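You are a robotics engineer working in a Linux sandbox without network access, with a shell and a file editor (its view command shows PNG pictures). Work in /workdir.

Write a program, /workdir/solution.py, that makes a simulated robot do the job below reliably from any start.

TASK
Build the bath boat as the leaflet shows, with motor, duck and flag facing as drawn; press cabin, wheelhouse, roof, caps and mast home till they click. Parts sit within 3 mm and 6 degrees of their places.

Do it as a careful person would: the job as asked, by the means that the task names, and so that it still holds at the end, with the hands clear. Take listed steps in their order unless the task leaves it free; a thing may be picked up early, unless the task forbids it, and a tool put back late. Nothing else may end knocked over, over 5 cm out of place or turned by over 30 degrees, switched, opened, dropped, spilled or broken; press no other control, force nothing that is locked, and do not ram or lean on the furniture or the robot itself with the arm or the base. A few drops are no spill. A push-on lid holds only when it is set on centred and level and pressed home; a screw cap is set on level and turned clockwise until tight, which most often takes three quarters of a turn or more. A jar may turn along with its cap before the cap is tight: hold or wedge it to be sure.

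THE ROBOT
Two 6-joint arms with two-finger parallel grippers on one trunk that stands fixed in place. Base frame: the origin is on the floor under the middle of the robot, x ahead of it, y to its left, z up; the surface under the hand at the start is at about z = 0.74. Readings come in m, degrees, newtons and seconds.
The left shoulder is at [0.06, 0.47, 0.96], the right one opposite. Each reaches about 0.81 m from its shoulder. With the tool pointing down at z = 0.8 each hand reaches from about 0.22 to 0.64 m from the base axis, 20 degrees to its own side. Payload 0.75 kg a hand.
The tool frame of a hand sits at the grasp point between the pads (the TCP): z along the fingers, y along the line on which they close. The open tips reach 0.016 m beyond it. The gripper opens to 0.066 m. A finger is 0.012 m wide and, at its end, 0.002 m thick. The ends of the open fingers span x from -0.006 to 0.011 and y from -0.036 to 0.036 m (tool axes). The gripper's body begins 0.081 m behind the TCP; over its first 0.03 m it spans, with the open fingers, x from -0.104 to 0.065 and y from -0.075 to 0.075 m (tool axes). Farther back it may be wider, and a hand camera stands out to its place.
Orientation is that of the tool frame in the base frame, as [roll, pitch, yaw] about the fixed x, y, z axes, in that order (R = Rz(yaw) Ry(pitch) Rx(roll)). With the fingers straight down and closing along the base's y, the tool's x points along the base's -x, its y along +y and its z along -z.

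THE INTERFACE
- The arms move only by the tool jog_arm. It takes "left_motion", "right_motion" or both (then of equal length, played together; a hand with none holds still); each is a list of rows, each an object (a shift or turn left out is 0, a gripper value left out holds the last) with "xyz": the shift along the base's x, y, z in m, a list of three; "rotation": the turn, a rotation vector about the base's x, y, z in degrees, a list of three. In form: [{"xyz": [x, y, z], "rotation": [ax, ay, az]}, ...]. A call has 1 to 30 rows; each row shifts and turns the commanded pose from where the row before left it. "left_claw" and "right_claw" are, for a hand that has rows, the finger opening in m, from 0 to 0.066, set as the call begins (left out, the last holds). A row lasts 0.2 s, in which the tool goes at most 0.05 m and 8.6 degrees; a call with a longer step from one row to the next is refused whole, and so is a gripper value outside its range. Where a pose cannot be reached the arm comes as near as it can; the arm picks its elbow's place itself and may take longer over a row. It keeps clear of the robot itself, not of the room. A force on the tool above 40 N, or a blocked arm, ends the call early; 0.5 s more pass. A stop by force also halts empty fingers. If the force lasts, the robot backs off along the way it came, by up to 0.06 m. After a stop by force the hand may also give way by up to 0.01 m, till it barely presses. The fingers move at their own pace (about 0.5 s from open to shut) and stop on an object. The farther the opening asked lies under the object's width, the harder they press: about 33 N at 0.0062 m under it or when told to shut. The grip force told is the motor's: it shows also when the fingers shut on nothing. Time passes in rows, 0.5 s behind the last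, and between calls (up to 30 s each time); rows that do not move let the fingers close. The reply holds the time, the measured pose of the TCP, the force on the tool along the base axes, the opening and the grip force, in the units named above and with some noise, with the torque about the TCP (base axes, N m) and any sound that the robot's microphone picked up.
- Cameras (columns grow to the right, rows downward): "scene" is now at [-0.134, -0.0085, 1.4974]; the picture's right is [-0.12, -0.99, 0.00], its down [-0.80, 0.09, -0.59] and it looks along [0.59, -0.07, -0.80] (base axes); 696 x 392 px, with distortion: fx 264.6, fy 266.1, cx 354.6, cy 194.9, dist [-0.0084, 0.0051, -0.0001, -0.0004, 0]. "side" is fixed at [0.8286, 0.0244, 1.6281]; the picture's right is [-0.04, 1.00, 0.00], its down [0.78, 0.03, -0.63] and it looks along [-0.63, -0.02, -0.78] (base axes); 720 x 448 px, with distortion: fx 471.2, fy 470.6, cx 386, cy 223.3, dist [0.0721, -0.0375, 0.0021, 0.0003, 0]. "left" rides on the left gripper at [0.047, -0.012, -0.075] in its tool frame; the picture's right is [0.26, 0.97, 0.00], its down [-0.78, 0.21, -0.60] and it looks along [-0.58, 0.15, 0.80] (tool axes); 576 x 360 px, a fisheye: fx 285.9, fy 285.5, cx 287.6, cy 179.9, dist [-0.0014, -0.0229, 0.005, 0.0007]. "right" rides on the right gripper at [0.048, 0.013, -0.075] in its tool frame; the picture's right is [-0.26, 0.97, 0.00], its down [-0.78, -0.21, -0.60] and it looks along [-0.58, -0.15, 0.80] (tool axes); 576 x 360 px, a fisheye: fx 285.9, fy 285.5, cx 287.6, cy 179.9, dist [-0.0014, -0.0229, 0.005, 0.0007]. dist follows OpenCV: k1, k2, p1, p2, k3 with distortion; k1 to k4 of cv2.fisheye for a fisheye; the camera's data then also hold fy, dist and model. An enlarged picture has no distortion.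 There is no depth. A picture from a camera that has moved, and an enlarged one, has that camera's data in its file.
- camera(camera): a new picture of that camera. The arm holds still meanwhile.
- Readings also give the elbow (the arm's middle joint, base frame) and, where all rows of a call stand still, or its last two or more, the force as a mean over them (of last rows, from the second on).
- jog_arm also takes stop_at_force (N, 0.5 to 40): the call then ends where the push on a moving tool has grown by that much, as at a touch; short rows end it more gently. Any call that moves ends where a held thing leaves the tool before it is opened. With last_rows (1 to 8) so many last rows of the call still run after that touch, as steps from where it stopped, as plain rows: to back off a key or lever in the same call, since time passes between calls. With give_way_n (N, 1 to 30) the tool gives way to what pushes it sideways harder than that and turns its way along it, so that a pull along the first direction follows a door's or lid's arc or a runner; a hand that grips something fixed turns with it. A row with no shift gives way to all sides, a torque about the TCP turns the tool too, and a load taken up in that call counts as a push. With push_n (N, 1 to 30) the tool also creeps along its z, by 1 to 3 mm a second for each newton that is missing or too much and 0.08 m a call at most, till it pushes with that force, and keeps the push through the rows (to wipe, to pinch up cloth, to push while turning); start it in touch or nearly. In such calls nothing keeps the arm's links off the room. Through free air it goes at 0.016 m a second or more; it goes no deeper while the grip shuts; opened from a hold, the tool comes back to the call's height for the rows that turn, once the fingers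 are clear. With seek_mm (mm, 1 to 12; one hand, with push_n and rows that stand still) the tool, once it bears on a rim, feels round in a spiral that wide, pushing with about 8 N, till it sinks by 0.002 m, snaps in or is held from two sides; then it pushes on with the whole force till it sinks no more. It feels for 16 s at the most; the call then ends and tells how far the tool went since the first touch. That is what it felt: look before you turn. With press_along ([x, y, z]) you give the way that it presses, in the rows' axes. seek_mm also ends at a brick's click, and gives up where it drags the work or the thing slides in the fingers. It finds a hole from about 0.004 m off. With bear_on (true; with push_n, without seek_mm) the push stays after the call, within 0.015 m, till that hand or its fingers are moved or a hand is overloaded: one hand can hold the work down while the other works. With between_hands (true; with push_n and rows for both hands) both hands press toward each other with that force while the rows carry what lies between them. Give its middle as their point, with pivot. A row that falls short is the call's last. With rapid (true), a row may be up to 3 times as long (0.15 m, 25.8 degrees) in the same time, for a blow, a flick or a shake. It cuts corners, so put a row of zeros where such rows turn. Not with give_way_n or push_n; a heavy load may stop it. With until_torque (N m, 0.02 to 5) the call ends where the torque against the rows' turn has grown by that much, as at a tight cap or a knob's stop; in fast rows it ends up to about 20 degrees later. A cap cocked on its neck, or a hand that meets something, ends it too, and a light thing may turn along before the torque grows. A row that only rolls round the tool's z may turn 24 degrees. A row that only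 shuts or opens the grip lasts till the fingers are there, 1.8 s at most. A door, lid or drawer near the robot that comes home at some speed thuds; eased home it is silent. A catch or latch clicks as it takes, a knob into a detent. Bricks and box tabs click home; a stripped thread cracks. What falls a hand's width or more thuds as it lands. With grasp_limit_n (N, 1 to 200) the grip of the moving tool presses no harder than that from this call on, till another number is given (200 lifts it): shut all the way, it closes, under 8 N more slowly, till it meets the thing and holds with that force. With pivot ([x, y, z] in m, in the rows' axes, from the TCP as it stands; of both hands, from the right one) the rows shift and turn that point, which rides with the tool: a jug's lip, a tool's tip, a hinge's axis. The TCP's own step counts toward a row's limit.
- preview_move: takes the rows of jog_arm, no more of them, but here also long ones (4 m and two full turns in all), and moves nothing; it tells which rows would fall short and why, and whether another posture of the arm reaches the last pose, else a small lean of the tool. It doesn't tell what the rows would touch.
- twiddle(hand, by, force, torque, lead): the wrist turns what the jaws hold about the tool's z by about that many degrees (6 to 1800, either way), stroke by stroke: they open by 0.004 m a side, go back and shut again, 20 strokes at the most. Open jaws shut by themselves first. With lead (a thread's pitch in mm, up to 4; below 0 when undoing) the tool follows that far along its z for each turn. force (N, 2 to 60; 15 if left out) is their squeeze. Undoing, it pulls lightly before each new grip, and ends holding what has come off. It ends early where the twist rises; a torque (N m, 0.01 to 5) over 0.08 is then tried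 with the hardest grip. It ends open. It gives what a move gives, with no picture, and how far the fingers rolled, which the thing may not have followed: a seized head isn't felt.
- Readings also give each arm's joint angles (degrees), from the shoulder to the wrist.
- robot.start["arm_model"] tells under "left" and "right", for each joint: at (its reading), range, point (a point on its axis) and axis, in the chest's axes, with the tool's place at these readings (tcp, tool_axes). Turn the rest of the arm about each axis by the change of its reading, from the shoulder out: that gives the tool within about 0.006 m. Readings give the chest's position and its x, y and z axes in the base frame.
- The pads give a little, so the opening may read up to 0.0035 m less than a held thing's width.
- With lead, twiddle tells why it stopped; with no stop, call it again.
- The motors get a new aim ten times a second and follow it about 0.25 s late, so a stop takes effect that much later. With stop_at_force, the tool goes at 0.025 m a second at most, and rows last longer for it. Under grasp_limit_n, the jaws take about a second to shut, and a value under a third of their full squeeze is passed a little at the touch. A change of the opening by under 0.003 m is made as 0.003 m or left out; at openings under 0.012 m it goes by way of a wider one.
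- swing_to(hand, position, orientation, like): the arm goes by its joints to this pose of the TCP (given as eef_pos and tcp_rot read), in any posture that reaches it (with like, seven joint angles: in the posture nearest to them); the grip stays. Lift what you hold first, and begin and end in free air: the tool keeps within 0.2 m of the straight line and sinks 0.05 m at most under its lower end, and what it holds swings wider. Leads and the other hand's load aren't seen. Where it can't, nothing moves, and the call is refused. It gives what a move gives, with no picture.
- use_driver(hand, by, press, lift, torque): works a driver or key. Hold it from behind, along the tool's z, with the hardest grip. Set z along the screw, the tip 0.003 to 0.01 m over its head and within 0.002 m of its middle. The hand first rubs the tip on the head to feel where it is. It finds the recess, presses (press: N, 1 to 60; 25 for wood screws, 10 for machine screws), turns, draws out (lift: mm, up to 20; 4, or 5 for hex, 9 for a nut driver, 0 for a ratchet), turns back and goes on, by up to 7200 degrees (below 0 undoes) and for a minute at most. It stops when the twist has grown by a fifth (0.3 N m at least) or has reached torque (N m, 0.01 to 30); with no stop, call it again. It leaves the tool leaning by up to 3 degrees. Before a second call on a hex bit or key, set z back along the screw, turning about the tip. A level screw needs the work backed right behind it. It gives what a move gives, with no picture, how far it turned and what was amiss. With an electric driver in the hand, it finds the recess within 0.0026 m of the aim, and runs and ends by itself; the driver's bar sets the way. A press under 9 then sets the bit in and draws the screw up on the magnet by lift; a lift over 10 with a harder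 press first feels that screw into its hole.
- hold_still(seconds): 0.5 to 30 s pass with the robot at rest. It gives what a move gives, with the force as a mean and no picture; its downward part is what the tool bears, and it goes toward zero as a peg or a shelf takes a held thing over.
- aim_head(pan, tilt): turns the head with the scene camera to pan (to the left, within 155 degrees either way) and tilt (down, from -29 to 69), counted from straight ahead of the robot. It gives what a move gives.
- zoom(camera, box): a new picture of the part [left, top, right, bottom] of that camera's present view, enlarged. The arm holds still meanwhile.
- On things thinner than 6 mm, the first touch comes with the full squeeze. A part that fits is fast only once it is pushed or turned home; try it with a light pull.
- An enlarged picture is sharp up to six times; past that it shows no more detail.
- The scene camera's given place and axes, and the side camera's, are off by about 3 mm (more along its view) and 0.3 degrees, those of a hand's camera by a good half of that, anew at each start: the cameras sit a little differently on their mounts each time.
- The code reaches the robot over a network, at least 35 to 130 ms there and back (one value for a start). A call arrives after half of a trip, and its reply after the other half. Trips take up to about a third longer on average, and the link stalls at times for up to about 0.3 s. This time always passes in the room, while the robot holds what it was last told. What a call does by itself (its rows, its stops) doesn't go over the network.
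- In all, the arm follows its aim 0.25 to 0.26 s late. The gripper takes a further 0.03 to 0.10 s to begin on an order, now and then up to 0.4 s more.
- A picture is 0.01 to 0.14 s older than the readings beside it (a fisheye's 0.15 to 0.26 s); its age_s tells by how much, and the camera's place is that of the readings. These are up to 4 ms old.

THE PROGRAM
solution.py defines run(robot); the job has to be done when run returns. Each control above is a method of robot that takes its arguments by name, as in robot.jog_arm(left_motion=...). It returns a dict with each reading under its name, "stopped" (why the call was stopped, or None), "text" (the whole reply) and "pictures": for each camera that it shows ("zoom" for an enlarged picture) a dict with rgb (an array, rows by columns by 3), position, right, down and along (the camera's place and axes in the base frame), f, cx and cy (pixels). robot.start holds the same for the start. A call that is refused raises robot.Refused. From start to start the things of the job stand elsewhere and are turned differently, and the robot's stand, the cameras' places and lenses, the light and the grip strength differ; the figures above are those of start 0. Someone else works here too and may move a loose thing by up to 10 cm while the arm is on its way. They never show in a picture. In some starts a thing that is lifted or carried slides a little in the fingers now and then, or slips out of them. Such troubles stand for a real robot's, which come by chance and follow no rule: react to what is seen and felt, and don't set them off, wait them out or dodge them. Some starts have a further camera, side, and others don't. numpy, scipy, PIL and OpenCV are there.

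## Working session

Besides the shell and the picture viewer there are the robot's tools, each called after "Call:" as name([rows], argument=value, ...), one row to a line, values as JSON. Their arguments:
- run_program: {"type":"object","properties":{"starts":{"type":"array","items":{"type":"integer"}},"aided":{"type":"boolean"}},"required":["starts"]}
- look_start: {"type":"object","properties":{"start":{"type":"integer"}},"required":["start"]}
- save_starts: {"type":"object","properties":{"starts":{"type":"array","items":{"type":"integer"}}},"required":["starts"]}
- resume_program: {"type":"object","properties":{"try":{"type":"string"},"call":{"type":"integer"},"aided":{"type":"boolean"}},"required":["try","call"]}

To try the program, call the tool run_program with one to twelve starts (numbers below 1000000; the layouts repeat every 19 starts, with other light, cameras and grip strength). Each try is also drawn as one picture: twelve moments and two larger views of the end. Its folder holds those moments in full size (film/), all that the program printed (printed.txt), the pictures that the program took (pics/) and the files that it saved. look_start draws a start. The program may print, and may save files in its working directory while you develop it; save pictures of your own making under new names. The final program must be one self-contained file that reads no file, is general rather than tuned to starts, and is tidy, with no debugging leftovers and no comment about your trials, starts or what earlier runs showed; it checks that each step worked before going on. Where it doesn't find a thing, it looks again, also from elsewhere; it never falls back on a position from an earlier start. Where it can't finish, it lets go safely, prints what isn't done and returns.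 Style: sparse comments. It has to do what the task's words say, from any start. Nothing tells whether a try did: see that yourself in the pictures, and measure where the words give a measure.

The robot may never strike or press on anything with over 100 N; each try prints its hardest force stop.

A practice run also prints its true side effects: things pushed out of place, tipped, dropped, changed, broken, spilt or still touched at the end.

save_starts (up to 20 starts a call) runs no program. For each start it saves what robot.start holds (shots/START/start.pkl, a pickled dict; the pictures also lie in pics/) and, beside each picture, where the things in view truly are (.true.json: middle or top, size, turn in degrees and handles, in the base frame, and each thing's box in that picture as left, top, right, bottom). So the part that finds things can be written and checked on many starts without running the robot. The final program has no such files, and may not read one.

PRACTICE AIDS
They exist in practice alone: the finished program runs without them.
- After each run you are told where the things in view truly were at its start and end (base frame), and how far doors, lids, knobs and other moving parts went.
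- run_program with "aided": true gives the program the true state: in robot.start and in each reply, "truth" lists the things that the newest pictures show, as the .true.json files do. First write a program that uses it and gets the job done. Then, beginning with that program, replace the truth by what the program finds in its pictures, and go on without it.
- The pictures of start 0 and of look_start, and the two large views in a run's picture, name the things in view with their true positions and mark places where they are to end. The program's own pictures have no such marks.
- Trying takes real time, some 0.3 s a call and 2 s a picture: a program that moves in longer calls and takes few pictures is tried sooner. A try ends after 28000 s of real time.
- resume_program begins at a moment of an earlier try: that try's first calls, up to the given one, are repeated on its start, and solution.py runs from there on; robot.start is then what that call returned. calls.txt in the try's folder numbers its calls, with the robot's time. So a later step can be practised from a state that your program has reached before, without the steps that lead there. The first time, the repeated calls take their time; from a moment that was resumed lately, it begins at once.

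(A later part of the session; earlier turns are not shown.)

```bash
cd /workdir && cat src/p_job.py
```

```text
# ---------------------------------------------------------------- building

SLANT = 0.2
PECKS = [np.zeros(3)] * 2 + [r * MM * rz(a * DEG)[:, 0] for r, turn in ((0.9, 0), (1.7, 45))
                             for a in np.add((0, 180, 90, 270), turn)]


class Placing:
    """A held part on its way to a pose on the table or, riding with the mate, to a seat."""

    def __init__(self, part, move, seat=None, mate=None):
        self.part, self.move, self.arm, self.seat, self.mate = part, move, move.arm, seat, mate
        self.entry, self.clear = (seat.entry, seat.clear) if seat else (0.0, 0.0)
        self.local = inv(mate.T) @ move.goal if mate else move.goal
        shape, up = part.shape, self.local[2, :3]
        self.lead = shape.middle + up * ((shape.convex - shape.middle) @ up).min() * (part.kind is not WHEEL)
        self.aside = np.zeros(3)

    @property
    def goal(self):
        return self.mate.T @ self.local if self.mate else self.local

    @property
    def offset(self):
        return apply(self.part.T, self.lead) - apply(self.goal, self.lead)

    @property
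    def height(self):
        return self.offset[2]

    @property
    def tilt(self):
        return angle(self.part.T[2, :3], self.goal[2, :3])

    @property
    def point(self):
        return apply(self.part.local, self.lead)

    def aim(self, height):
        """The way down slants inward while there is room, so that shoulder and elbow never have to turn back."""
        slant = SLANT * np.clip(height - self.clear - 0.002, 0, 0.03) * self.arm.outward(self.goal)
        return shifted(self.goal, self.aside + slant + height * EZ) @ inv(self.part.local), self.point


class Builder(Bench):
    def __init__(self, robot):
        super().__init__(robot)
        self.move = self.hold = self.moored = None
        self.shunned, self.side_of_view = [], 0.0

    def the(self, kind):
        return next(t for t in self.things if t.kind is kind)

    def misfit(self, part, seat):
        """Shift and turn from the nearest right place to a part, in the mate's axes."""
        here = inv(self.the(seat.mate).T) @ part.T
        goal = min((seat.local @ fit for fit in part.kind.fits), key=lambda T: norm(gap(T, here)[3:]))
        turn = gap(goal, here)[3:]
        if len(part.kind.fits) >= 24:
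            turn = rotvec(align(goal[:3, 2], here[:3, 2]))
        return np.r_[middle(part.shape, here) - middle(part.shape, goal), turn]

    def stops(self, part, seat, relief, all_ways):
        kind, now = part.kind, levelled(part.kind, -part.T[2, :3])
        downs = [] if kind is MAST else [kind.rests[0]]
        if abs(now[2]) < 0.5:
            downs.append(now)
        if all_ways:
            downs += [levelled(kind, down) for down in kind.rests[1:]]
        spots = free_spots(self.arms, relief, self.inside, min(kind.shape.radius, 0.05), 2 if all_ways else 4)
        stops = [resting(kind.shape, down, a * DEG, spot) for spot in spots for a in range(0, 360, 30) for down in downs]
        if kind is MAST:
            stops += [self.the(seat.mate).T @ seat.local @ pose(R=rz(a * DEG)) for a in range(15, 360, 15)]
        return stops

    def next_move(self, part, seat):
        relief = self.relief(part)
        goals = [self.the(seat.mate).T @ seat.local @ fit for fit in part.kind.fits]
        best = None
        for effort in range(1 if self.sits(part, seat) else 3 if self.hold else 4):
            relief.care = 0.5 if effort == 3 else 1.0
            stops = self.stops(part, seat, relief, effort > 1) if effort else ()
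            best = plan(self.arms, part.kind, part.T, goals, relief, stops, seat.entry, True, 0.0, self.hold, self.shunned)
            if best and (effort or best.cost < EXTRA_MOVE + 0.5):
                break
        return best

    def way_in(self, part, move, relief):
        """The direction from which the open fingers can reach a grasp."""
        T = part.T @ move.grasp
        ways = [unit(EZ - T[:3, 1] * T[2, 1]), -T[:3, 2]]
        play = (move.opening - move.width) / 2

        def bumps(way):
            poses = np.array([shifted(T, way * d) for d in (0.006, 0.014, 0.024, 0.036)])
            room = room_cost(relief, move.arm.side, poses, np.full(4, move.width), np.full(4, play))
            return np.isinf(room).sum() + sum(not Grasps.clear(part.kind, inv(part.T) @ P, move.width, play) for P in poses)

        return min(ways, key=bumps)

    def over(self, arm, T, relief, width, least):
        """The pose raised until the hand, opened so wide, is clear of all things."""
        clearance = relief.clearance(placed(T[None], arm.points(width)), 8)[0][0]
        return shifted(T, EZ * max(least, 0.012 - clearance))

    def check(self, arm, thing):
        """Looks at a thing; one that was never recognised from close by is searched for once more."""
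        seen = thing in self.look(arm, thing)
        if not (seen or thing.sure or thing.parent or thing.wrong):
            self.lose(thing)
        if not thing.known:
            raise Trouble(f"the {thing.name} is not where it was")

    def revisit(self, thing):
        """Looks at a thing afresh from close by, each time from another side."""
        self.side_of_view += 2.4
        views = [(*self.vantage(arm, thing.middle, 0.18, self.side_of_view), arm) for arm in self.arms]
        T, cost, arm = min(views, key=lambda view: view[1])
        if np.isinf(cost):
            return self.lose(thing)
        self.fly(arm, T)
        thing.loosen(doubts(2, 2, 4, 4))
        thing.sure = thing.rested = False
        self.check(arm, thing)

    def pick(self, part, move):
        """Takes hold of a part, unless it turns out to lie otherwise than planned for."""
        arm, planned = move.arm, part.T
        way = self.way_in(part, move, self.relief(part))

        def grasp(back):
            return shifted(part.T @ move.grasp, way * back + 0.5 * SLANT * back * arm.outward(part.T))

        def as_planned():
            self.check(arm, part)
            return norm(middle(part.shape, planned) - part.middle) < 0.005 and norm(gap(planned, part.T)[3:]) < 8 * DEG

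        self.fly(arm, self.over(arm, grasp(0.035), self.relief(), WIDE, 0.005), 0.015)
        if arm.width < WIDE - 0.002:
            arm.grip(WIDE)
        if not part.parent and part is not self.hull:
            part.loosen(doubts(1, 2, 3, 3))
            part.rested = False
        if not as_planned():
            return False
        planned = part.T
        arm.steer(grasp(0.032), move.pinch)
        arm.grip(move.opening)
        arm.steer(grasp(0.022), move.pinch)
        if not as_planned():
            return False
        arm.reach(grasp(0.014), move.pinch, (0.6, 2, 1.2), 3)
        arm.steer(grasp(0.005), move.pinch, 0.005)
        arm.steer(grasp(0.0), move.pinch, 0.003, slack=(0.5, 0.35, 1.2))
        if not arm.landed:
            arm.reach(grasp(0.0), move.pinch, (0.8, 0.6, 1.5), 2)
        if arm.miss(grasp(0.0), move.pinch, arm.tool.q)[0][2] > -0.0035:
            arm.grip(0)
        if not -0.0045 < arm.width - move.width < 0.002:
            self.shunned.append(move)
            arm.grip(move.opening)
            arm.steer(shifted(arm.tool.T, way * 0.035))
            part.loosen(doubts(3, 1, 5, 10))
            self.uneasy = True
            raise Trouble(f"the fingers missed the {part.name}")
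        self.grasped(part, move)
        return True

    def grasped(self, part, move):
        """Takes in that the closed fingers have centred the part and squared it up."""
        arm = move.arm
        part.hand_over(arm.tool)
        part.loosen(np.diag(np.square([0.6 * MM, 2 * MM, 0.6 * MM, 4 * DEG, 2 * DEG, 4 * DEG])))
        centre, axis = apply(move.grasp, move.pinch), move.grasp[:3, 1]
        if part.kind.rolls and abs(axis[2]) < 0.5:
            axis = unit(part.local[1, :3] * [1, 1, 0])
            centre = centre * [0, 0, 1]
        H = np.zeros((3, len(self.belief.P)))
        H[:, part.slot] = np.vstack([lever(apply(part.local, centre) - apply(part.local, part.pivot))[1], np.eye(6)[[3, 5]]])
        turn = rotvec(align(part.local[:3, :3] @ axis, EY))
        self.belief.observe(H, np.r_[-apply(part.local, centre)[1], turn[[0, 2]]], [0.3 * MM, DEG, DEG])
        arm.held, self.hold = part, move
        part.rested = part.built = part.doubted = False

    def lift(self, arm, height):
        start = arm.tool.T
        for up in np.linspace(0.006, height, math.ceil(height / 0.025) + 1):
            arm.steer(shifted(start, up * EZ), pace=0.004 if up < 0.01 else 0.008, slack=(0.5, 1.5, 1.5))

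    def inspect(self, arm, part, mate=None):
        """Looks at a part and at all that bears its mate."""
        bearers = [t for t in self.things if mate and (t is mate or (t.kind in (HULL, DECK) and mate.rides_on(t)))]
        self.look(arm, part, *bearers)
        if mate and not self.hull.known:
            raise Trouble("the boat has moved")

    def watch(self, placing):
        part, move = placing.part, placing.move
        part.loosen(doubts(0.4, 0.4, 1, 1))
        self.inspect(move.arm, part, placing.mate)
        slid = gap(move.grasp, inv(part.local))
        if norm(apply(part.local @ move.grasp, move.pinch) - move.pinch) > 0.005 or norm(slid[3:]) > 10 * DEG:
            raise Trouble(f"the {part.name} has slid in the fingers")
        if part.doubted and placing.seat and len(self.shunned) < 3:
            self.shunned.append(move)
            raise Trouble(f"the {part.name} hangs askew in the fingers")

    def approach(self, placing):
        arm, entry = placing.arm, placing.entry
        self.fly(arm, placing.aim(entry + 0.03)[0], 0.015)
        for stages in ((), (0.021, 0.014), (0.009, 0.005)) if placing.seat else ((), (0.02, 0.012)):
            for above in stages:
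                arm.steer(*placing.aim(entry + above))
            self.watch(placing)
            if norm(placing.goal[:3, 3] - placing.move.goal[:3, 3]) > 0.012:
                raise Trouble("the boat has shifted")

    def set_down(self, part, move):
        placing = Placing(part, move)
        self.approach(placing)
        self.lower(placing, 0.0008)
        self.release(placing)

    def insert(self, part, move, seat):
        """Brings the held part into its seat and, unless it is to be taken out again, pushes it home."""
        arm, placing = move.arm, Placing(part, move, seat, self.the(seat.mate))
        arm.clicked, clicks = False, seat.clicks and move.final
        if norm(placing.offset) > 0.005:
            self.approach(placing)
            self.engage(placing)
            self.lower(placing, 0.0008 if move.final else 0.003)
            self.dragged(placing)
        if move.final and (clicks or placing.height > 0.0018) and not arm.clicked:
            part.loosen(doubts(0.5, 0.5, 2, 1))
            self.watch(placing)
            if part.kind is MAST:
                self.face(placing)
            if norm(placing.offset[:2]) < 0.0025 and placing.tilt < 4 * DEG:
                self.push_home(placing, clicks)
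            elif clicks or placing.height > 0.005:
                self.withdraw(placing, "is not square in its seat")
        if placing.height > (0.003 if clicks else 0.008 if part.kind is WHEEL else 0.006) and not arm.clicked:
            self.withdraw(placing, "does not go in")
        self.release(placing)
        part.snapped = arm.clicked

    def face(self, placing):
        """Turns a part in its round seat until it points the right way."""
        for _ in range(3):
            turn = heading(inv(placing.part.T) @ placing.goal)
            if abs(turn) < 2 * DEG:
                return
            placing.arm.steer(placing.part.T @ pose(R=rz(turn)) @ inv(placing.part.local), placing.point, touching=True)
            self.jostled(placing.mate, 1.5)
            self.watch(placing)

    def withdraw(self, placing, why):
        self.shunned.append(placing.move)
        self.lift(placing.arm, max(0.01, placing.entry + 0.015 - placing.height))
        self.hull.loosen(doubts(2, 0, 0, 1))
        raise Trouble(f"the {placing.part.name} {why}")

    def engage(self, placing):
        """Dips the part into its seat; where it lands on the rim, it looks and tries again, later a little aside."""
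        arm, entry, caught = placing.arm, placing.entry, placing.seat.caught

        def engaged():
            return placing.height < caught or arm.clicked

        for attempt, placing.aside in enumerate(PECKS):
            arm.steer(*placing.aim(entry + 0.0025))
            arm.reach(*placing.aim(entry + 0.0015), tries=3)
            arm.steer(*placing.aim(caught - 0.0017), 0.0025, True)
            for deeper in (0.003, 0.0055):
                if not engaged() and arm.force[2] < 9:
                    self.sink(placing, caught - deeper)
            for radius in (0.0015, 0.003) if self.may_shake(placing, attempt) else ():
                if not engaged():
                    arm.shake(placing.point, radius)
                if not engaged():
                    self.sink(placing, caught - 0.003)
            if engaged():
                return
            arm.steer(*placing.aim(entry + 0.012), 0.004)
            arm.steer(*placing.aim(entry + 0.006))
            self.jostled(placing.mate, 0.7)
            placing.part.loosen(doubts(0.3, 0.3, 2, 0.5))
            self.watch(placing)
        self.withdraw(placing, "does not find its seat")

    def may_shake(self, placing, attempt):
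        """Shaking helps a part in, but it may turn the duck on its peg."""
        return not self.the(DUCK).built or placing.mate is self.hull or attempt >= 6

    def sink(self, placing, height):
        placing.arm.steer(*placing.aim(height), 0.004, True, (0.7, 0.4, 0.8))

    def lower(self, placing, enough):
        """Goes down step by step, the harder the more it sticks, until the part is low enough or sinks no more."""
        arm, stalls, deeper = placing.arm, 0, 0.0
        while placing.height > enough and not (placing.seat and arm.clicked):
            before = placing.height
            height = before - 0.012 if before > 0.016 else 0.003 if before > 0.006 else enough - 0.0008
            self.sink(placing, height - deeper)
            deeper = np.clip(deeper + 0.7 * (placing.height - height), 0, 0.007) if placing.seat else 0.0
            if before - placing.height < 0.001:
                stalls += 1
                if placing.height < 0.003 or stalls == (3 if placing.seat else 2):
                    return
                if placing.seat and not self.the(DUCK).built:
                    arm.shake(placing.point, 0.002)

    def jostled(self, mate, mm):
        self.hull.loosen(doubts(mm, 0, 0, 0.6 * mm))
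        for deck in self.things:
            if deck.kind is DECK and deck.built:
                deck.loosen(doubts(0.5, 0, 0, 1.5 if mate.kind in (DECK, WHEELHOUSE) else 0.7))

    def dragged(self, placing):
        """The boat is light, so it follows a part that is in its seat."""
        offset = placing.offset * [1, 1, 0]
        self.hull.local = shifted(self.hull.local, offset)
        self.jostled(placing.mate, 1 + 0.6 * norm(offset) / MM)
        placing.aside = np.zeros(3)

    def push_home(self, placing, clicks):
        """Pushes harder step by step until the part has clicked or, if it has no click, is down."""
        arm = placing.arm
        for force in (10, 16, 21, 26, 30, 32, 34, 34) if clicks else (8, 12, 16, 20, 24):
            if arm.clicked or (placing.height < 0.001 and not clicks):
                break
            arm.press(force)
        arm.press(3)
        self.dragged(placing)

    def release(self, placing):
        arm, part, move = placing.arm, placing.part, placing.move
        arm.grip(move.opening)
        arm.held = self.hold = None
        if placing.seat:
            spin = heading(inv(placing.goal) @ part.T) * part.kind.rolls
            rise = max(0.5, 0.7 * placing.height / MM)
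            play = 2.0 if part.kind is WHEEL else 0.6
            part.reset(placing.goal @ pose(R=rz(spin)), doubts(play, rise, 1 + rise, 2.5), placing.mate)
        else:
            part.hand_over(None)
            part.loosen(doubts(1.5, 1 + abs(placing.height) / MM, 5, 3))
            self.rest(part)
        move.grasp = inv(part.T) @ arm.tool.T
        way = self.way_in(part, move, self.relief(part))
        start = arm.tool.T
        arm.steer(shifted(start, way * 0.008), move.pinch, 0.004, slack=(0.5, 1.5, 1.5))
        arm.steer(shifted(start, way * 0.03), move.pinch, slack=(0.5, 1.5, 1.5))
        clear = self.over(arm, arm.tool.T, self.relief(), WIDE, 0.0)
        if clear[2, 3] > arm.tool.T[2, 3] + 0.006:
            arm.steer(clear, pace=0.015, slack=(1, 1.5, 1.5))
        arm.grip(WIDE)
        self.inspect(arm, part, placing.mate)

    def let_go(self):
        """Sets the held part down on a free spot, much as it hangs in the hand."""
        move = copy.copy(self.hold)
        arm, part = move.arm, move.arm.held
        down = -part.T[2, :3]
        if angle(levelled(part.kind, down), down) < 20 * DEG:
            down = levelled(part.kind, down)
        relief = self.relief()
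        spots = free_spots([arm], relief, self.inside, min(part.shape.radius, 0.05))
        goals = np.array([part.T] + [resting(part.shape, down, a * DEG, spot) for spot in spots for a in range(0, 360, 30)])
        hands = goals @ inv(part.local)
        short = np.maximum(0.002 - relief.clearance(placed(hands, arm.points(move.opening)), 3)[0], 0)
        cost = posture_cost(arm.tool, hands) + 400 * short
        cost[0] = 100
        best = cost.argmin()
        move.goal, move.grasp = shifted(goals[best], max(0.0, short[best] - 0.002) * EZ), inv(part.local)
        self.set_down(part, move)

    def recover(self):
        """After trouble: a stopped hand goes up a little, and a part that has left the fingers counts as lost."""
        for arm in self.arms:
            with contextlib.suppress(Trouble):
                if arm.stopped and not arm.parked:
                    self.uneasy = True
                    self.shunned += [self.move] if self.move else []
                    arm.follow([arm.tool.q])
                    arm.follow(arm.column(arm.tool.T, arm.tool.T[2, 3] + 0.02, 0, arm.tool.q), 0.006)
            if arm.held:
                with contextlib.suppress(Trouble):
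                    arm.grip(0)
                if arm.width < max(self.hold.width - 0.006, 0.0012):
                    self.lose(arm.held)
                    arm.held.placed = False
                    arm.held = self.hold = None

    def tow(self, relief):
        """Slides the boat nearer by its mast socket or its stern. Tells whether there is a way to."""
        goals, gains = slides(self.hull.T, relief)
        self.move = move = goals and plan(self.arms, TOWED_HULL, self.hull.T, goals, self.relief(self.hull),
                                               goal_costs=-30 * gains, shunned=self.shunned)
        if move and self.pick(self.hull, move):
            start, way = move.arm.tool.T, (move.goal - self.hull.T)[:3, 3] * [1, 1, 0]
            with contextlib.suppress(Trouble):
                for share in np.linspace(0, 1, int(norm(way) / 0.02) + 2)[1:]:
                    move.arm.steer(shifted(start, share * way + 0.001 * EZ), move.pinch, slack=(1, 0.5, 1))
            self.release(Placing(self.hull, move))
        return bool(move)

    def berth(self):
        """Brings the hull to where both arms can work on it; it is lifted only while it is empty."""
        for _ in range(8):
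            try:
                self.locate(self.hull)
                load = [t for t in self.things if t.rides_on(self.hull)]
                relief = self.relief(self.hull, *load)
                parts = [(t.kind, t.T if t.placed else self.hull.T) for t in self.things]
                poses, costs, stay = berths(self.arms, self.hull.T, parts, relief, self.inside)
                if stay[0] and not self.hold:
                    break
                self.move = move = not load and plan(self.arms, HULL, self.hull.T, poses[~stay], relief,
                                                     goal_costs=costs[~stay], hold=self.hold, shunned=self.shunned)
                if move and (self.hold or self.pick(self.hull, move)):
                    self.lift(move.arm, 0.02)
                    self.set_down(self.hull, move)
                    break
                if self.hold:
                    self.let_go()
                elif not move and not self.tow(relief):
                    break
            except Trouble:
                self.recover()
        self.moored = self.hull.middle

    def sits(self, part, seat):
        off = self.misfit(part, seat)
        return part.parent is self.the(seat.mate) and norm(off[:2]) < 0.0018 and abs(off[2]) < 0.003 and norm(off[3:]) < 4.5 * DEG

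    def advance(self, part, seat):
        """One move of a part toward its seat. Tells whether it was the one that should bring it home."""
        if not self.hold and norm(self.hull.middle - self.moored) > 0.04:
            self.berth()
        self.locate(part, self.hull)
        move = None if self.hold and part.doubted else self.next_move(part, seat)
        if not move and self.hold:
            self.let_go()
            return False
        if not move:
            self.revisit(part)
            raise Trouble(f"no way to take the {part.name} to its place")
        self.move = move
        if not self.hold:
            seated, only_press = part.parent is not None, move.final and self.sits(part, seat)
            if not self.pick(part, move):
                return False
            if not only_press:
                self.lift(move.arm, seat.entry + 0.012 if seated else 0.02)
        if norm((self.the(seat.mate).T @ seat.local)[:3, 3] - move.goal[:3, 3]) < 0.04:
            self.insert(part, move, seat)
        else:
            self.set_down(part, move)
        return move.final

    def install(self, seat):
        self.move, self.shunned, presses, reason = None, [], 0, "it does not sit right"
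        for _ in range(10):
            part = min((t for t in self.things if t.kind is seat.kind and not t.built),
                       key=lambda t: (not t.parent, not t.known, norm(t.middle - self.hull.middle)))
            try:
                if self.advance(part, seat) and (part.snapped or self.sits(part, seat)):
                    presses += 1
                    if part.snapped or not seat.clicks or (presses > 1 and self.misfit(part, seat)[2] < 0.0008):
                        part.built = True
                        return
                    reason = "it does not click"
            except Trouble as trouble:
                reason = str(trouble)
                self.recover()
        raise Trouble(f"the {seat.kind.name} is not in place ({reason})")

    def build(self):
        self.survey()
        self.caution = 0
        self.berth()
        for seat in STEPS:
            self.install(seat)

    def finish(self):
        """Leaves both hands empty and clear."""
        for _ in range(3):
            try:
                if self.hold:
                    self.let_go()
                for arm in self.arms:
                    self.park(arm)
                return
            except Trouble:
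                self.recover()


def run(robot):
    builder = Builder(robot)
    try:
        builder.build()
    except Trouble as trouble:
        left = [thing.name for thing in builder.things[1:] if not thing.built]
        print(f"The boat is not finished: {trouble}. Not fitted: {', '.join(left)}.")
    builder.finish()
```

```bash
cd /workdir && cat src/n_arm.py src/l_belief.py
```

```text
# ---------------------------------------------------------------- moving an arm

DOWN = np.diag([-1.0, 1, -1])
WIDE = 0.066
PLAY = np.array([0.12, 0.4, 0.42, 0.1, 0.2, 0.14]) * DEG
PLAY_PER_REACH = np.array([0, 1.6, 0, 0, 0, 0]) * DEG
STIFFNESS = np.array([120, 240, 240, 80, 80, 30])
STILL = {"xyz": [0, 0, 0]}


class Trouble(Exception):
    pass


class Finger:
    def __init__(self, arm, side):
        self.arm, self.side, self.jacobian = arm, side, arm.tool.jacobian

    @property
    def body(self):
        return FINGERS[self.side], self.arm.tool.T @ pose(self.side * self.arm.width / 2 * EY)


class Arm:
    """Drives one arm by its joints, allowing for their sag and for the play that friction gives them."""

    def __init__(self, robot, belief, name):
        start = robot.start
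        self.robot, self.name, self.side = robot, name, 1 if name == "left" else -1
        self.kin = Kinematics(start["arm_model"][name], start["chest position"])
        self.tool = Tool(belief, self.kin)
        self.fingers = [Finger(self, side) for side in (1, -1)]
        self.housing = housing_points(self.side)
        self.held, self.parked, self.clicked, self.landed = None, False, False, False
        self.read(start)
        self.take_stock()
        self.mount = inv(self.reading) @ camera_pose(start["pictures"][name])
        self.camera = Frame(belief, self.mount, doubts(2.5, 2.5, 0.25, 0.25), self.tool)

    def read(self, reply):
        told = {key.split("_", 1)[1]: value for key, value in reply.items() if key.startswith(self.name + "_")}
        self.reading = pose(told["eef_pos"], Rotation.from_euler("xyz", told["tcp_rot"], degrees=True).as_matrix())
        self.width, self.force = told["width"], np.array(told.get("mean force", told["contact_force"]))
        for sound in re.findall(r"\b(snap|click|pop)\b", reply["text"]):
            self.clicked = sound != "pop"
        self.stopped = reply.get("stopped") or ("out of reach" if "out of reach" in reply["text"] else None)
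        self.match(self.reading, np.radians(np.delete(told["joint angles"], 2)) * self.kin.signs)

    def match(self, T, q):
        """Sharpens the rounded joint readings by the tool's read pose."""
        weights = 1 / np.repeat([0.05 * MM, 0.05 * DEG], 3)
        for _ in range(2):
            J = weights[:, None] * self.kin.jacobian(q)
            q = q + np.linalg.solve(J.T @ J + np.eye(6) / (0.5 * DEG) ** 2, J.T @ (weights * gap(self.kin.forward(q), T)))
        self.tool.read(q)

    def take_stock(self):
        self.command, self.order = self.reading, self.tool.q
        self.sag = np.zeros(6)

    def photo(self):
        return View(self.robot.zoom(camera=self.name, box=[108, 0, 468, 360])["pictures"]["zoom"], self.camera.T)

    def send(self, orders, **options):
        rows = []
        for order in orders:
            T = self.kin.forward(order)
            step = gap(self.command, T)
            n = int(max(norm(step[:3]) / 0.048, norm(step[3:]) / (8.4 * DEG))) + 1
            rows += [{"xyz": (step[:3] / n).tolist(), "rotation": np.degrees(step[3:] / n).tolist()}] * n
            self.command, self.order = T, order
        rows += [STILL] * (2 if rows else 3)
        for first in range(0, len(rows), 30):
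            try:
                self.read(self.robot.jog_arm(**{self.name + "_motion": rows[first:first + 30]}, **options))
            except self.robot.Refused as refusal:
                self.stopped = str(refusal)
            if self.stopped:
                self.take_stock()
                raise Trouble(self.stopped)

    def grip(self, width):
        self.send([], **{self.name + "_claw": float(np.clip(width, 0, WIDE))})

    def play(self, q):
        """How far each joint trails its order; the shoulder's friction grows with its load."""
        return PLAY + PLAY_PER_REACH * norm((self.kin.chain(q)[2][4] - self.kin.shoulder)[:2])

    @property
    def taken(self):
        """How much of each joint's play is taken up, from -1 to 1."""
        return np.clip((self.order - self.tool.q - self.sag) / self.play(self.tool.q), -1, 1)

    def follow(self, path, pace=0.04, touching=False):
        """Moves through these joint readings, and learns from where it ends unless it has landed on something."""
        path = np.array([self.tool.q, *path])
        poses = [self.kin.forward(q) for q in path]
        steps = np.array([gap(a, b) for a, b in zip(poses, poses[1:])])
        lengths = np.maximum(np.linalg.norm(steps[:, :3], axis=1) / pace,
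                             np.linalg.norm(steps[:, 3:], axis=1) / (8 * DEG)) + 1e-9
        rows = np.arange(int(lengths.sum() + 2.6))
        speeds = np.minimum(np.minimum(rows, rows[::-1]) + 0.5, 2.0)
        marks = np.cumsum(speeds) / speeds.sum() * lengths.sum()
        track = np.column_stack([np.interp(marks, np.r_[0, np.cumsum(lengths)], column) for column in path.T])
        taken, orders = self.taken, []
        for last, q in zip([path[0], *track], track):
            before, taken = taken, np.where(np.abs(q - last) > 1e-8, np.sign(q - last), taken)
            if not orders and np.abs(taken - before).max() > 0.5:
                orders.append(last + self.sag + taken * self.play(last))
            orders.append(q + self.sag + taken * self.play(q))
        self.parked = False
        self.send(orders)
        self.landed = self.reading[2, 3] > poses[-1][2, 3] + 0.001 and (touching or self.force[2] > 14)
        if not self.landed:
            driven, over = np.ptp(path, axis=0) > 0, self.tool.q - path[-1]
            trust = np.where(driven, 0.85, 0.5 * (over * taken > 0.2 * DEG))
            sag = self.order - self.tool.q - np.sign(taken) * self.play(self.tool.q)
            self.sag = np.clip(self.sag + trust * (sag - self.sag), -10 * DEG, 10 * DEG)

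    def press(self, force):
        """Shifts the command so that the motors bear straight down with so many newtons."""
        T, axes, points = self.kin.chain(self.tool.q)
        torque = np.cross(axes, T[:3, 3] - points)[:, 2] * (self.force[2] - force)
        torque += 0.5 * np.cross(axes, points[4] - points)[:, :2] @ self.force[:2]
        self.send([self.order + share * torque / STIFFNESS for share in (0.4, 0.75, 1)])

    def shake(self, point, radius):
        """Circles a point of the tool with the waist and the wrist, while shoulder and elbow keep pushing."""
        light = np.array([0.7, 0, 0, 1, 1, 0])
        J = self.miss(self.tool.T, point, self.tool.q)[1][:3] * light
        ways = light[:, None] * np.linalg.pinv(J, 0.15)[:, :2]
        turns = np.arange(17) * math.pi / 4
        swings = radius * (np.minimum(np.minimum(turns, turns[::-1]) / 2, 1) * [np.cos(turns), np.sin(turns)]).T @ ways.T
        centre = np.where(light > 0, self.tool.q + self.sag, self.order)
        self.send([*(centre + swings[1:] + np.sign(np.diff(swings, axis=0)) * PLAY), centre])

    def miss(self, goal, point, q):
        """How far a point of the tool is from where it should be, and how the joints change that."""
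        T = self.tool.at(q)
        here = apply(T, point)
        J = lever(here - T[:3, 3]) @ block_diag(*[self.tool.parent.T[:3, :3]] * 2) @ self.kin.jacobian(q + self.tool.offsets)
        return np.r_[apply(goal, point) - here, gap(T, goal)[3:]], J

    def steer(self, goal, point=np.zeros(3), pace=0.008, touching=False, slack=(0.35, 0.7, 0.7)):
        """A short move toward a true pose; joints that would have to turn back for little gain stay still."""
        weights = 1 / np.array([slack[0] * MM] * 2 + [slack[1] * MM] + [slack[2] * DEG] * 3)
        q = want = self.tool.q
        for _ in range(5):
            error, J = self.miss(goal, point, want)
            J = weights[:, None] * J
            want = want + np.linalg.solve(J.T @ J + np.eye(6) / (6 * DEG) ** 2, J.T @ (weights * error))
        options, taken = [], self.taken
        for used in map(np.array, itertools.product((True, False), repeat=6)):
            A, change = J[:, used], np.zeros(6)
            change[used] = (want - q)[used] + np.linalg.solve(
                A.T @ A + np.eye(used.sum()) / DEG ** 2, A.T @ J[:, ~used] @ (want - q)[~used])
            unsure = (0.015 * DEG + 0.15 * self.play(q) * np.abs(np.sign(change) - taken)) * used
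            options.append((norm(J @ (q + change - want)) ** 2 + norm(J * unsure) ** 2, change))
        change = min(options, key=lambda option: option[0])[1]
        if change.any():
            self.follow([q + change], pace, touching)
        return change.any()

    def reach(self, goal, point=np.zeros(3), slack=(0.35, 1.5, 0.7), tries=4):
        for _ in range(tries):
            error = self.miss(goal, point, self.tool.q)[0]
            if (norm(error[:2]) < 1.3 * slack[0] * MM and abs(error[2]) < 1.3 * slack[1] * MM
                    and norm(error[3:]) < 1.5 * slack[2] * DEG) or not self.steer(goal, point, slack=slack) or self.landed:
                break

    def outward(self, T):
        return unit((T[:3, 3] - self.kin.shoulder) * [1, 1, 0])

    def points(self, width=None):
        half = (self.width if width is None else width) / 2
        P = [P + out * half for P, out in (TIPS, SHANKS)] + [self.housing]
        return np.vstack(P + ([apply(self.held.local, surface(self.held.shape, 6))] if self.held else []))

    def column(self, T, height, pull, near):
        """Joint readings from a pose straight up to a height, drawn in by pull or as the reach demands."""
        path = []
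        rise = max(0.0, height - T[2, 3])
        for up in np.linspace(0, rise, int(rise / 0.02) + 2):
            arm = T[:3, 3] + up * EZ - self.kin.hand * T[:3, 2] - self.kin.shoulder
            limit = max(0.97 * (self.kin.upper + self.kin.fore), norm(arm - up * EZ) - up)
            inward = max(norm(arm[:2]) - math.sqrt(limit ** 2 - arm[2] ** 2), min(pull, max(0, up - 0.03)))
            goal = inv(self.tool.parent.T) @ shifted(T, up * EZ - inward * unit(arm * [1, 1, 0]))
            near = self.kin.nearest(goal, near + self.tool.offsets) - self.tool.offsets
            path.append(near)
        return path

    def route(self, goal, relief, margin, descent):
        """Up, across and down to a pose, no higher than the things on the way demand."""
        start, points, routes = self.tool.T, self.points(), []
        lowest = min(max(start[2, 3], goal[2, 3] + descent), min(start[2, 3], goal[2, 3]) + 0.1)
        for height, pull in itertools.product(lowest + np.arange(0, 0.25, 0.02), (0, 0.06)):
            up = self.column(start, height, pull, self.tool.q)
            down = self.column(goal, height, pull, self.tool.joints_for(goal))[::-1]
            across = np.linspace(up[-1], down[0], int(np.abs(down[0] - up[-1]) @ [30, 30, 20, 10, 10, 5]) + 2)
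            P = placed(np.array([self.tool.at(q) for q in across]), points)
            fair, tight = (c.min() for c in relief.clearance(P, 15 + margin, 7))
            routes.append((min(tight, 0.02) - 0.001 * len(routes) ** 0.5, [up, across, down]))
            if fair > (14 + margin) * MM:
                return routes[-1][1]
        return max(routes, key=lambda route: route[0])[1]

    def fly(self, goal, relief, margin, descent=0.0):
        for leg in self.route(goal, relief, margin, descent):
            if np.abs(leg[-1] - leg[0]).max() > 0.3 * DEG:
                self.follow(leg[1:])


# ---------------------------------------------------------------- what is believed to be where

def lever(p):
    """Takes a motion (shift of the origin, turn) to the same motion told at the point p."""
    M = np.eye(6)
    M[:3, 3:] = -skew(p)
    return M


class Belief:
    """A Kalman filter over the errors of all frames: the arms' joints, the cameras and the things."""

    def __init__(self):
        self.frames, self.P = [], np.zeros((0, 0))

    def add(self, frame, doubt):
        self.frames.append(frame)
        self.P = block_diag(self.P, doubt)
        return slice(len(self.P) - 6, len(self.P))

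    def shift(self, x):
        for frame in self.frames:
            frame.correct(x[frame.slot])

    def observe(self, H, residual, spread):
        gain = self.P @ H.T @ np.linalg.inv(H @ self.P @ H.T + np.diag(np.square(spread)))
        self.shift(gain @ residual)
        self.narrow(gain @ H @ self.P)

    def absorb(self, H, doubt, fit, final=True):
        gain = self.P @ H.T @ np.linalg.inv(doubt)
        self.shift(gain @ fit.change)
        if final:
            self.narrow(gain @ (doubt - np.linalg.inv(fit.information + np.linalg.inv(doubt))) @ gain.T)

    def narrow(self, gained):
        self.P -= (gained + gained.T) / 2


class Frame:
    """A pose within its parent, whose error is a shift of its pivot and a turn about that, in the parent's axes."""

    def __init__(self, belief, local, doubt, parent=None, pivot=(0, 0, 0)):
        self.belief, self.local, self.parent, self.pivot = belief, local, parent, np.array(pivot, float)
        self.slot = belief.add(self, doubt)

    @property
    def T(self):
        return self.parent.T @ self.local if self.parent else self.local

    def own_jacobian(self):
        R = self.parent.T[:3, :3] if self.parent else np.eye(3)
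        return lever(-apply(self.T, self.pivot)) @ block_diag(R, R)

    def jacobian(self):
        J = self.parent.jacobian() if self.parent else np.zeros((6, len(self.belief.P)))
        J[:, self.slot] = self.own_jacobian()
        return J

    def correct(self, error):
        p = apply(self.local, self.pivot)
        self.local = pose(p + error[:3], rot(error[3:])) @ pose(-p) @ self.local

    def relative_to(self, other):
        return lever(apply(self.T, self.pivot)) @ (self.jacobian() - (other.jacobian() if other else 0))

    def loosen(self, doubt):
        self.belief.P[self.slot, self.slot] += doubt

    def reset(self, T, doubt, parent=None):
        self.parent, self.local = parent, inv(parent.T) @ T if parent else T
        P = self.belief.P
        P[self.slot], P[:, self.slot] = 0, 0
        self.loosen(doubt)

    def hand_over(self, parent):
        T, J = self.T, self.jacobian() - (parent.jacobian() if parent else 0)
        self.parent, self.local = parent, inv(parent.T) @ T if parent else T
        A = np.eye(len(self.belief.P))
        A[self.slot] = np.linalg.solve(self.own_jacobian(), J)
        self.belief.P = A @ self.belief.P @ A.T


class Tool(Frame):
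    """A hand's true pose: the joint readings plus an offset each, on a base that stands a little off."""

    def __init__(self, belief, kin):
        self.kin, self.q, self.offsets = kin, np.zeros(6), np.zeros(6)
        base = Frame(belief, np.eye(4), doubts(2, 2, 0.5, 1), pivot=kin.shoulder)
        super().__init__(belief, np.eye(4), np.diag(np.square(np.array([1, 1.2, 1.5, 2.5, 2.5, 2.5]) * DEG)), base)

    def read(self, q):
        self.loosen(np.eye(6) * (0.035 * DEG) ** 2 * norm(q - self.q) / (30 * DEG))
        self.q = q
        self.local = self.kin.forward(q + self.offsets)

    def own_jacobian(self):
        _, axes, points = self.kin.chain(self.q + self.offsets)
        axes, points = axes @ self.parent.T[:3, :3].T, apply(self.parent.T, points)
        return np.vstack([np.cross(points, axes).T, axes.T])

    def correct(self, error):
        self.offsets = self.offsets + error
        self.local = self.kin.forward(self.q + self.offsets)

    def at(self, q):
        return self.parent.T @ self.kin.forward(q + self.offsets)

    def joints_for(self, T):
        return self.kin.solve(inv(self.parent.T) @ T) - self.offsets


class Thing(Frame):
    """known: it is where it is believed to be. placed: it has been seen at all. sure: no twin pose is likelier."""

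    def __init__(self, belief, kind):
        super().__init__(belief, np.eye(4), np.eye(6), pivot=kind.shape.middle)
        self.kind, self.shape, self.name = kind, kind.shape, kind.name
        self.known = self.placed = self.sure = self.doubted = self.rested = self.built = self.snapped = False
        self.wrong, self.facing = [], 0.0

    def rides_on(self, other):
        return self.parent is other or (isinstance(self.parent, Thing) and self.parent.rides_on(other))

    def loosen(self, doubt):
        axis = self.local[:3, 2] * (self.kind.folds == 24)
        keep = block_diag(np.eye(3), np.eye(3) - np.outer(axis, axis))
        super().loosen(keep @ doubt @ keep)

    @property
    def body(self):
        return self.shape, self.T

    @property
    def middle(self):
        return middle(self.shape, self.T)
```

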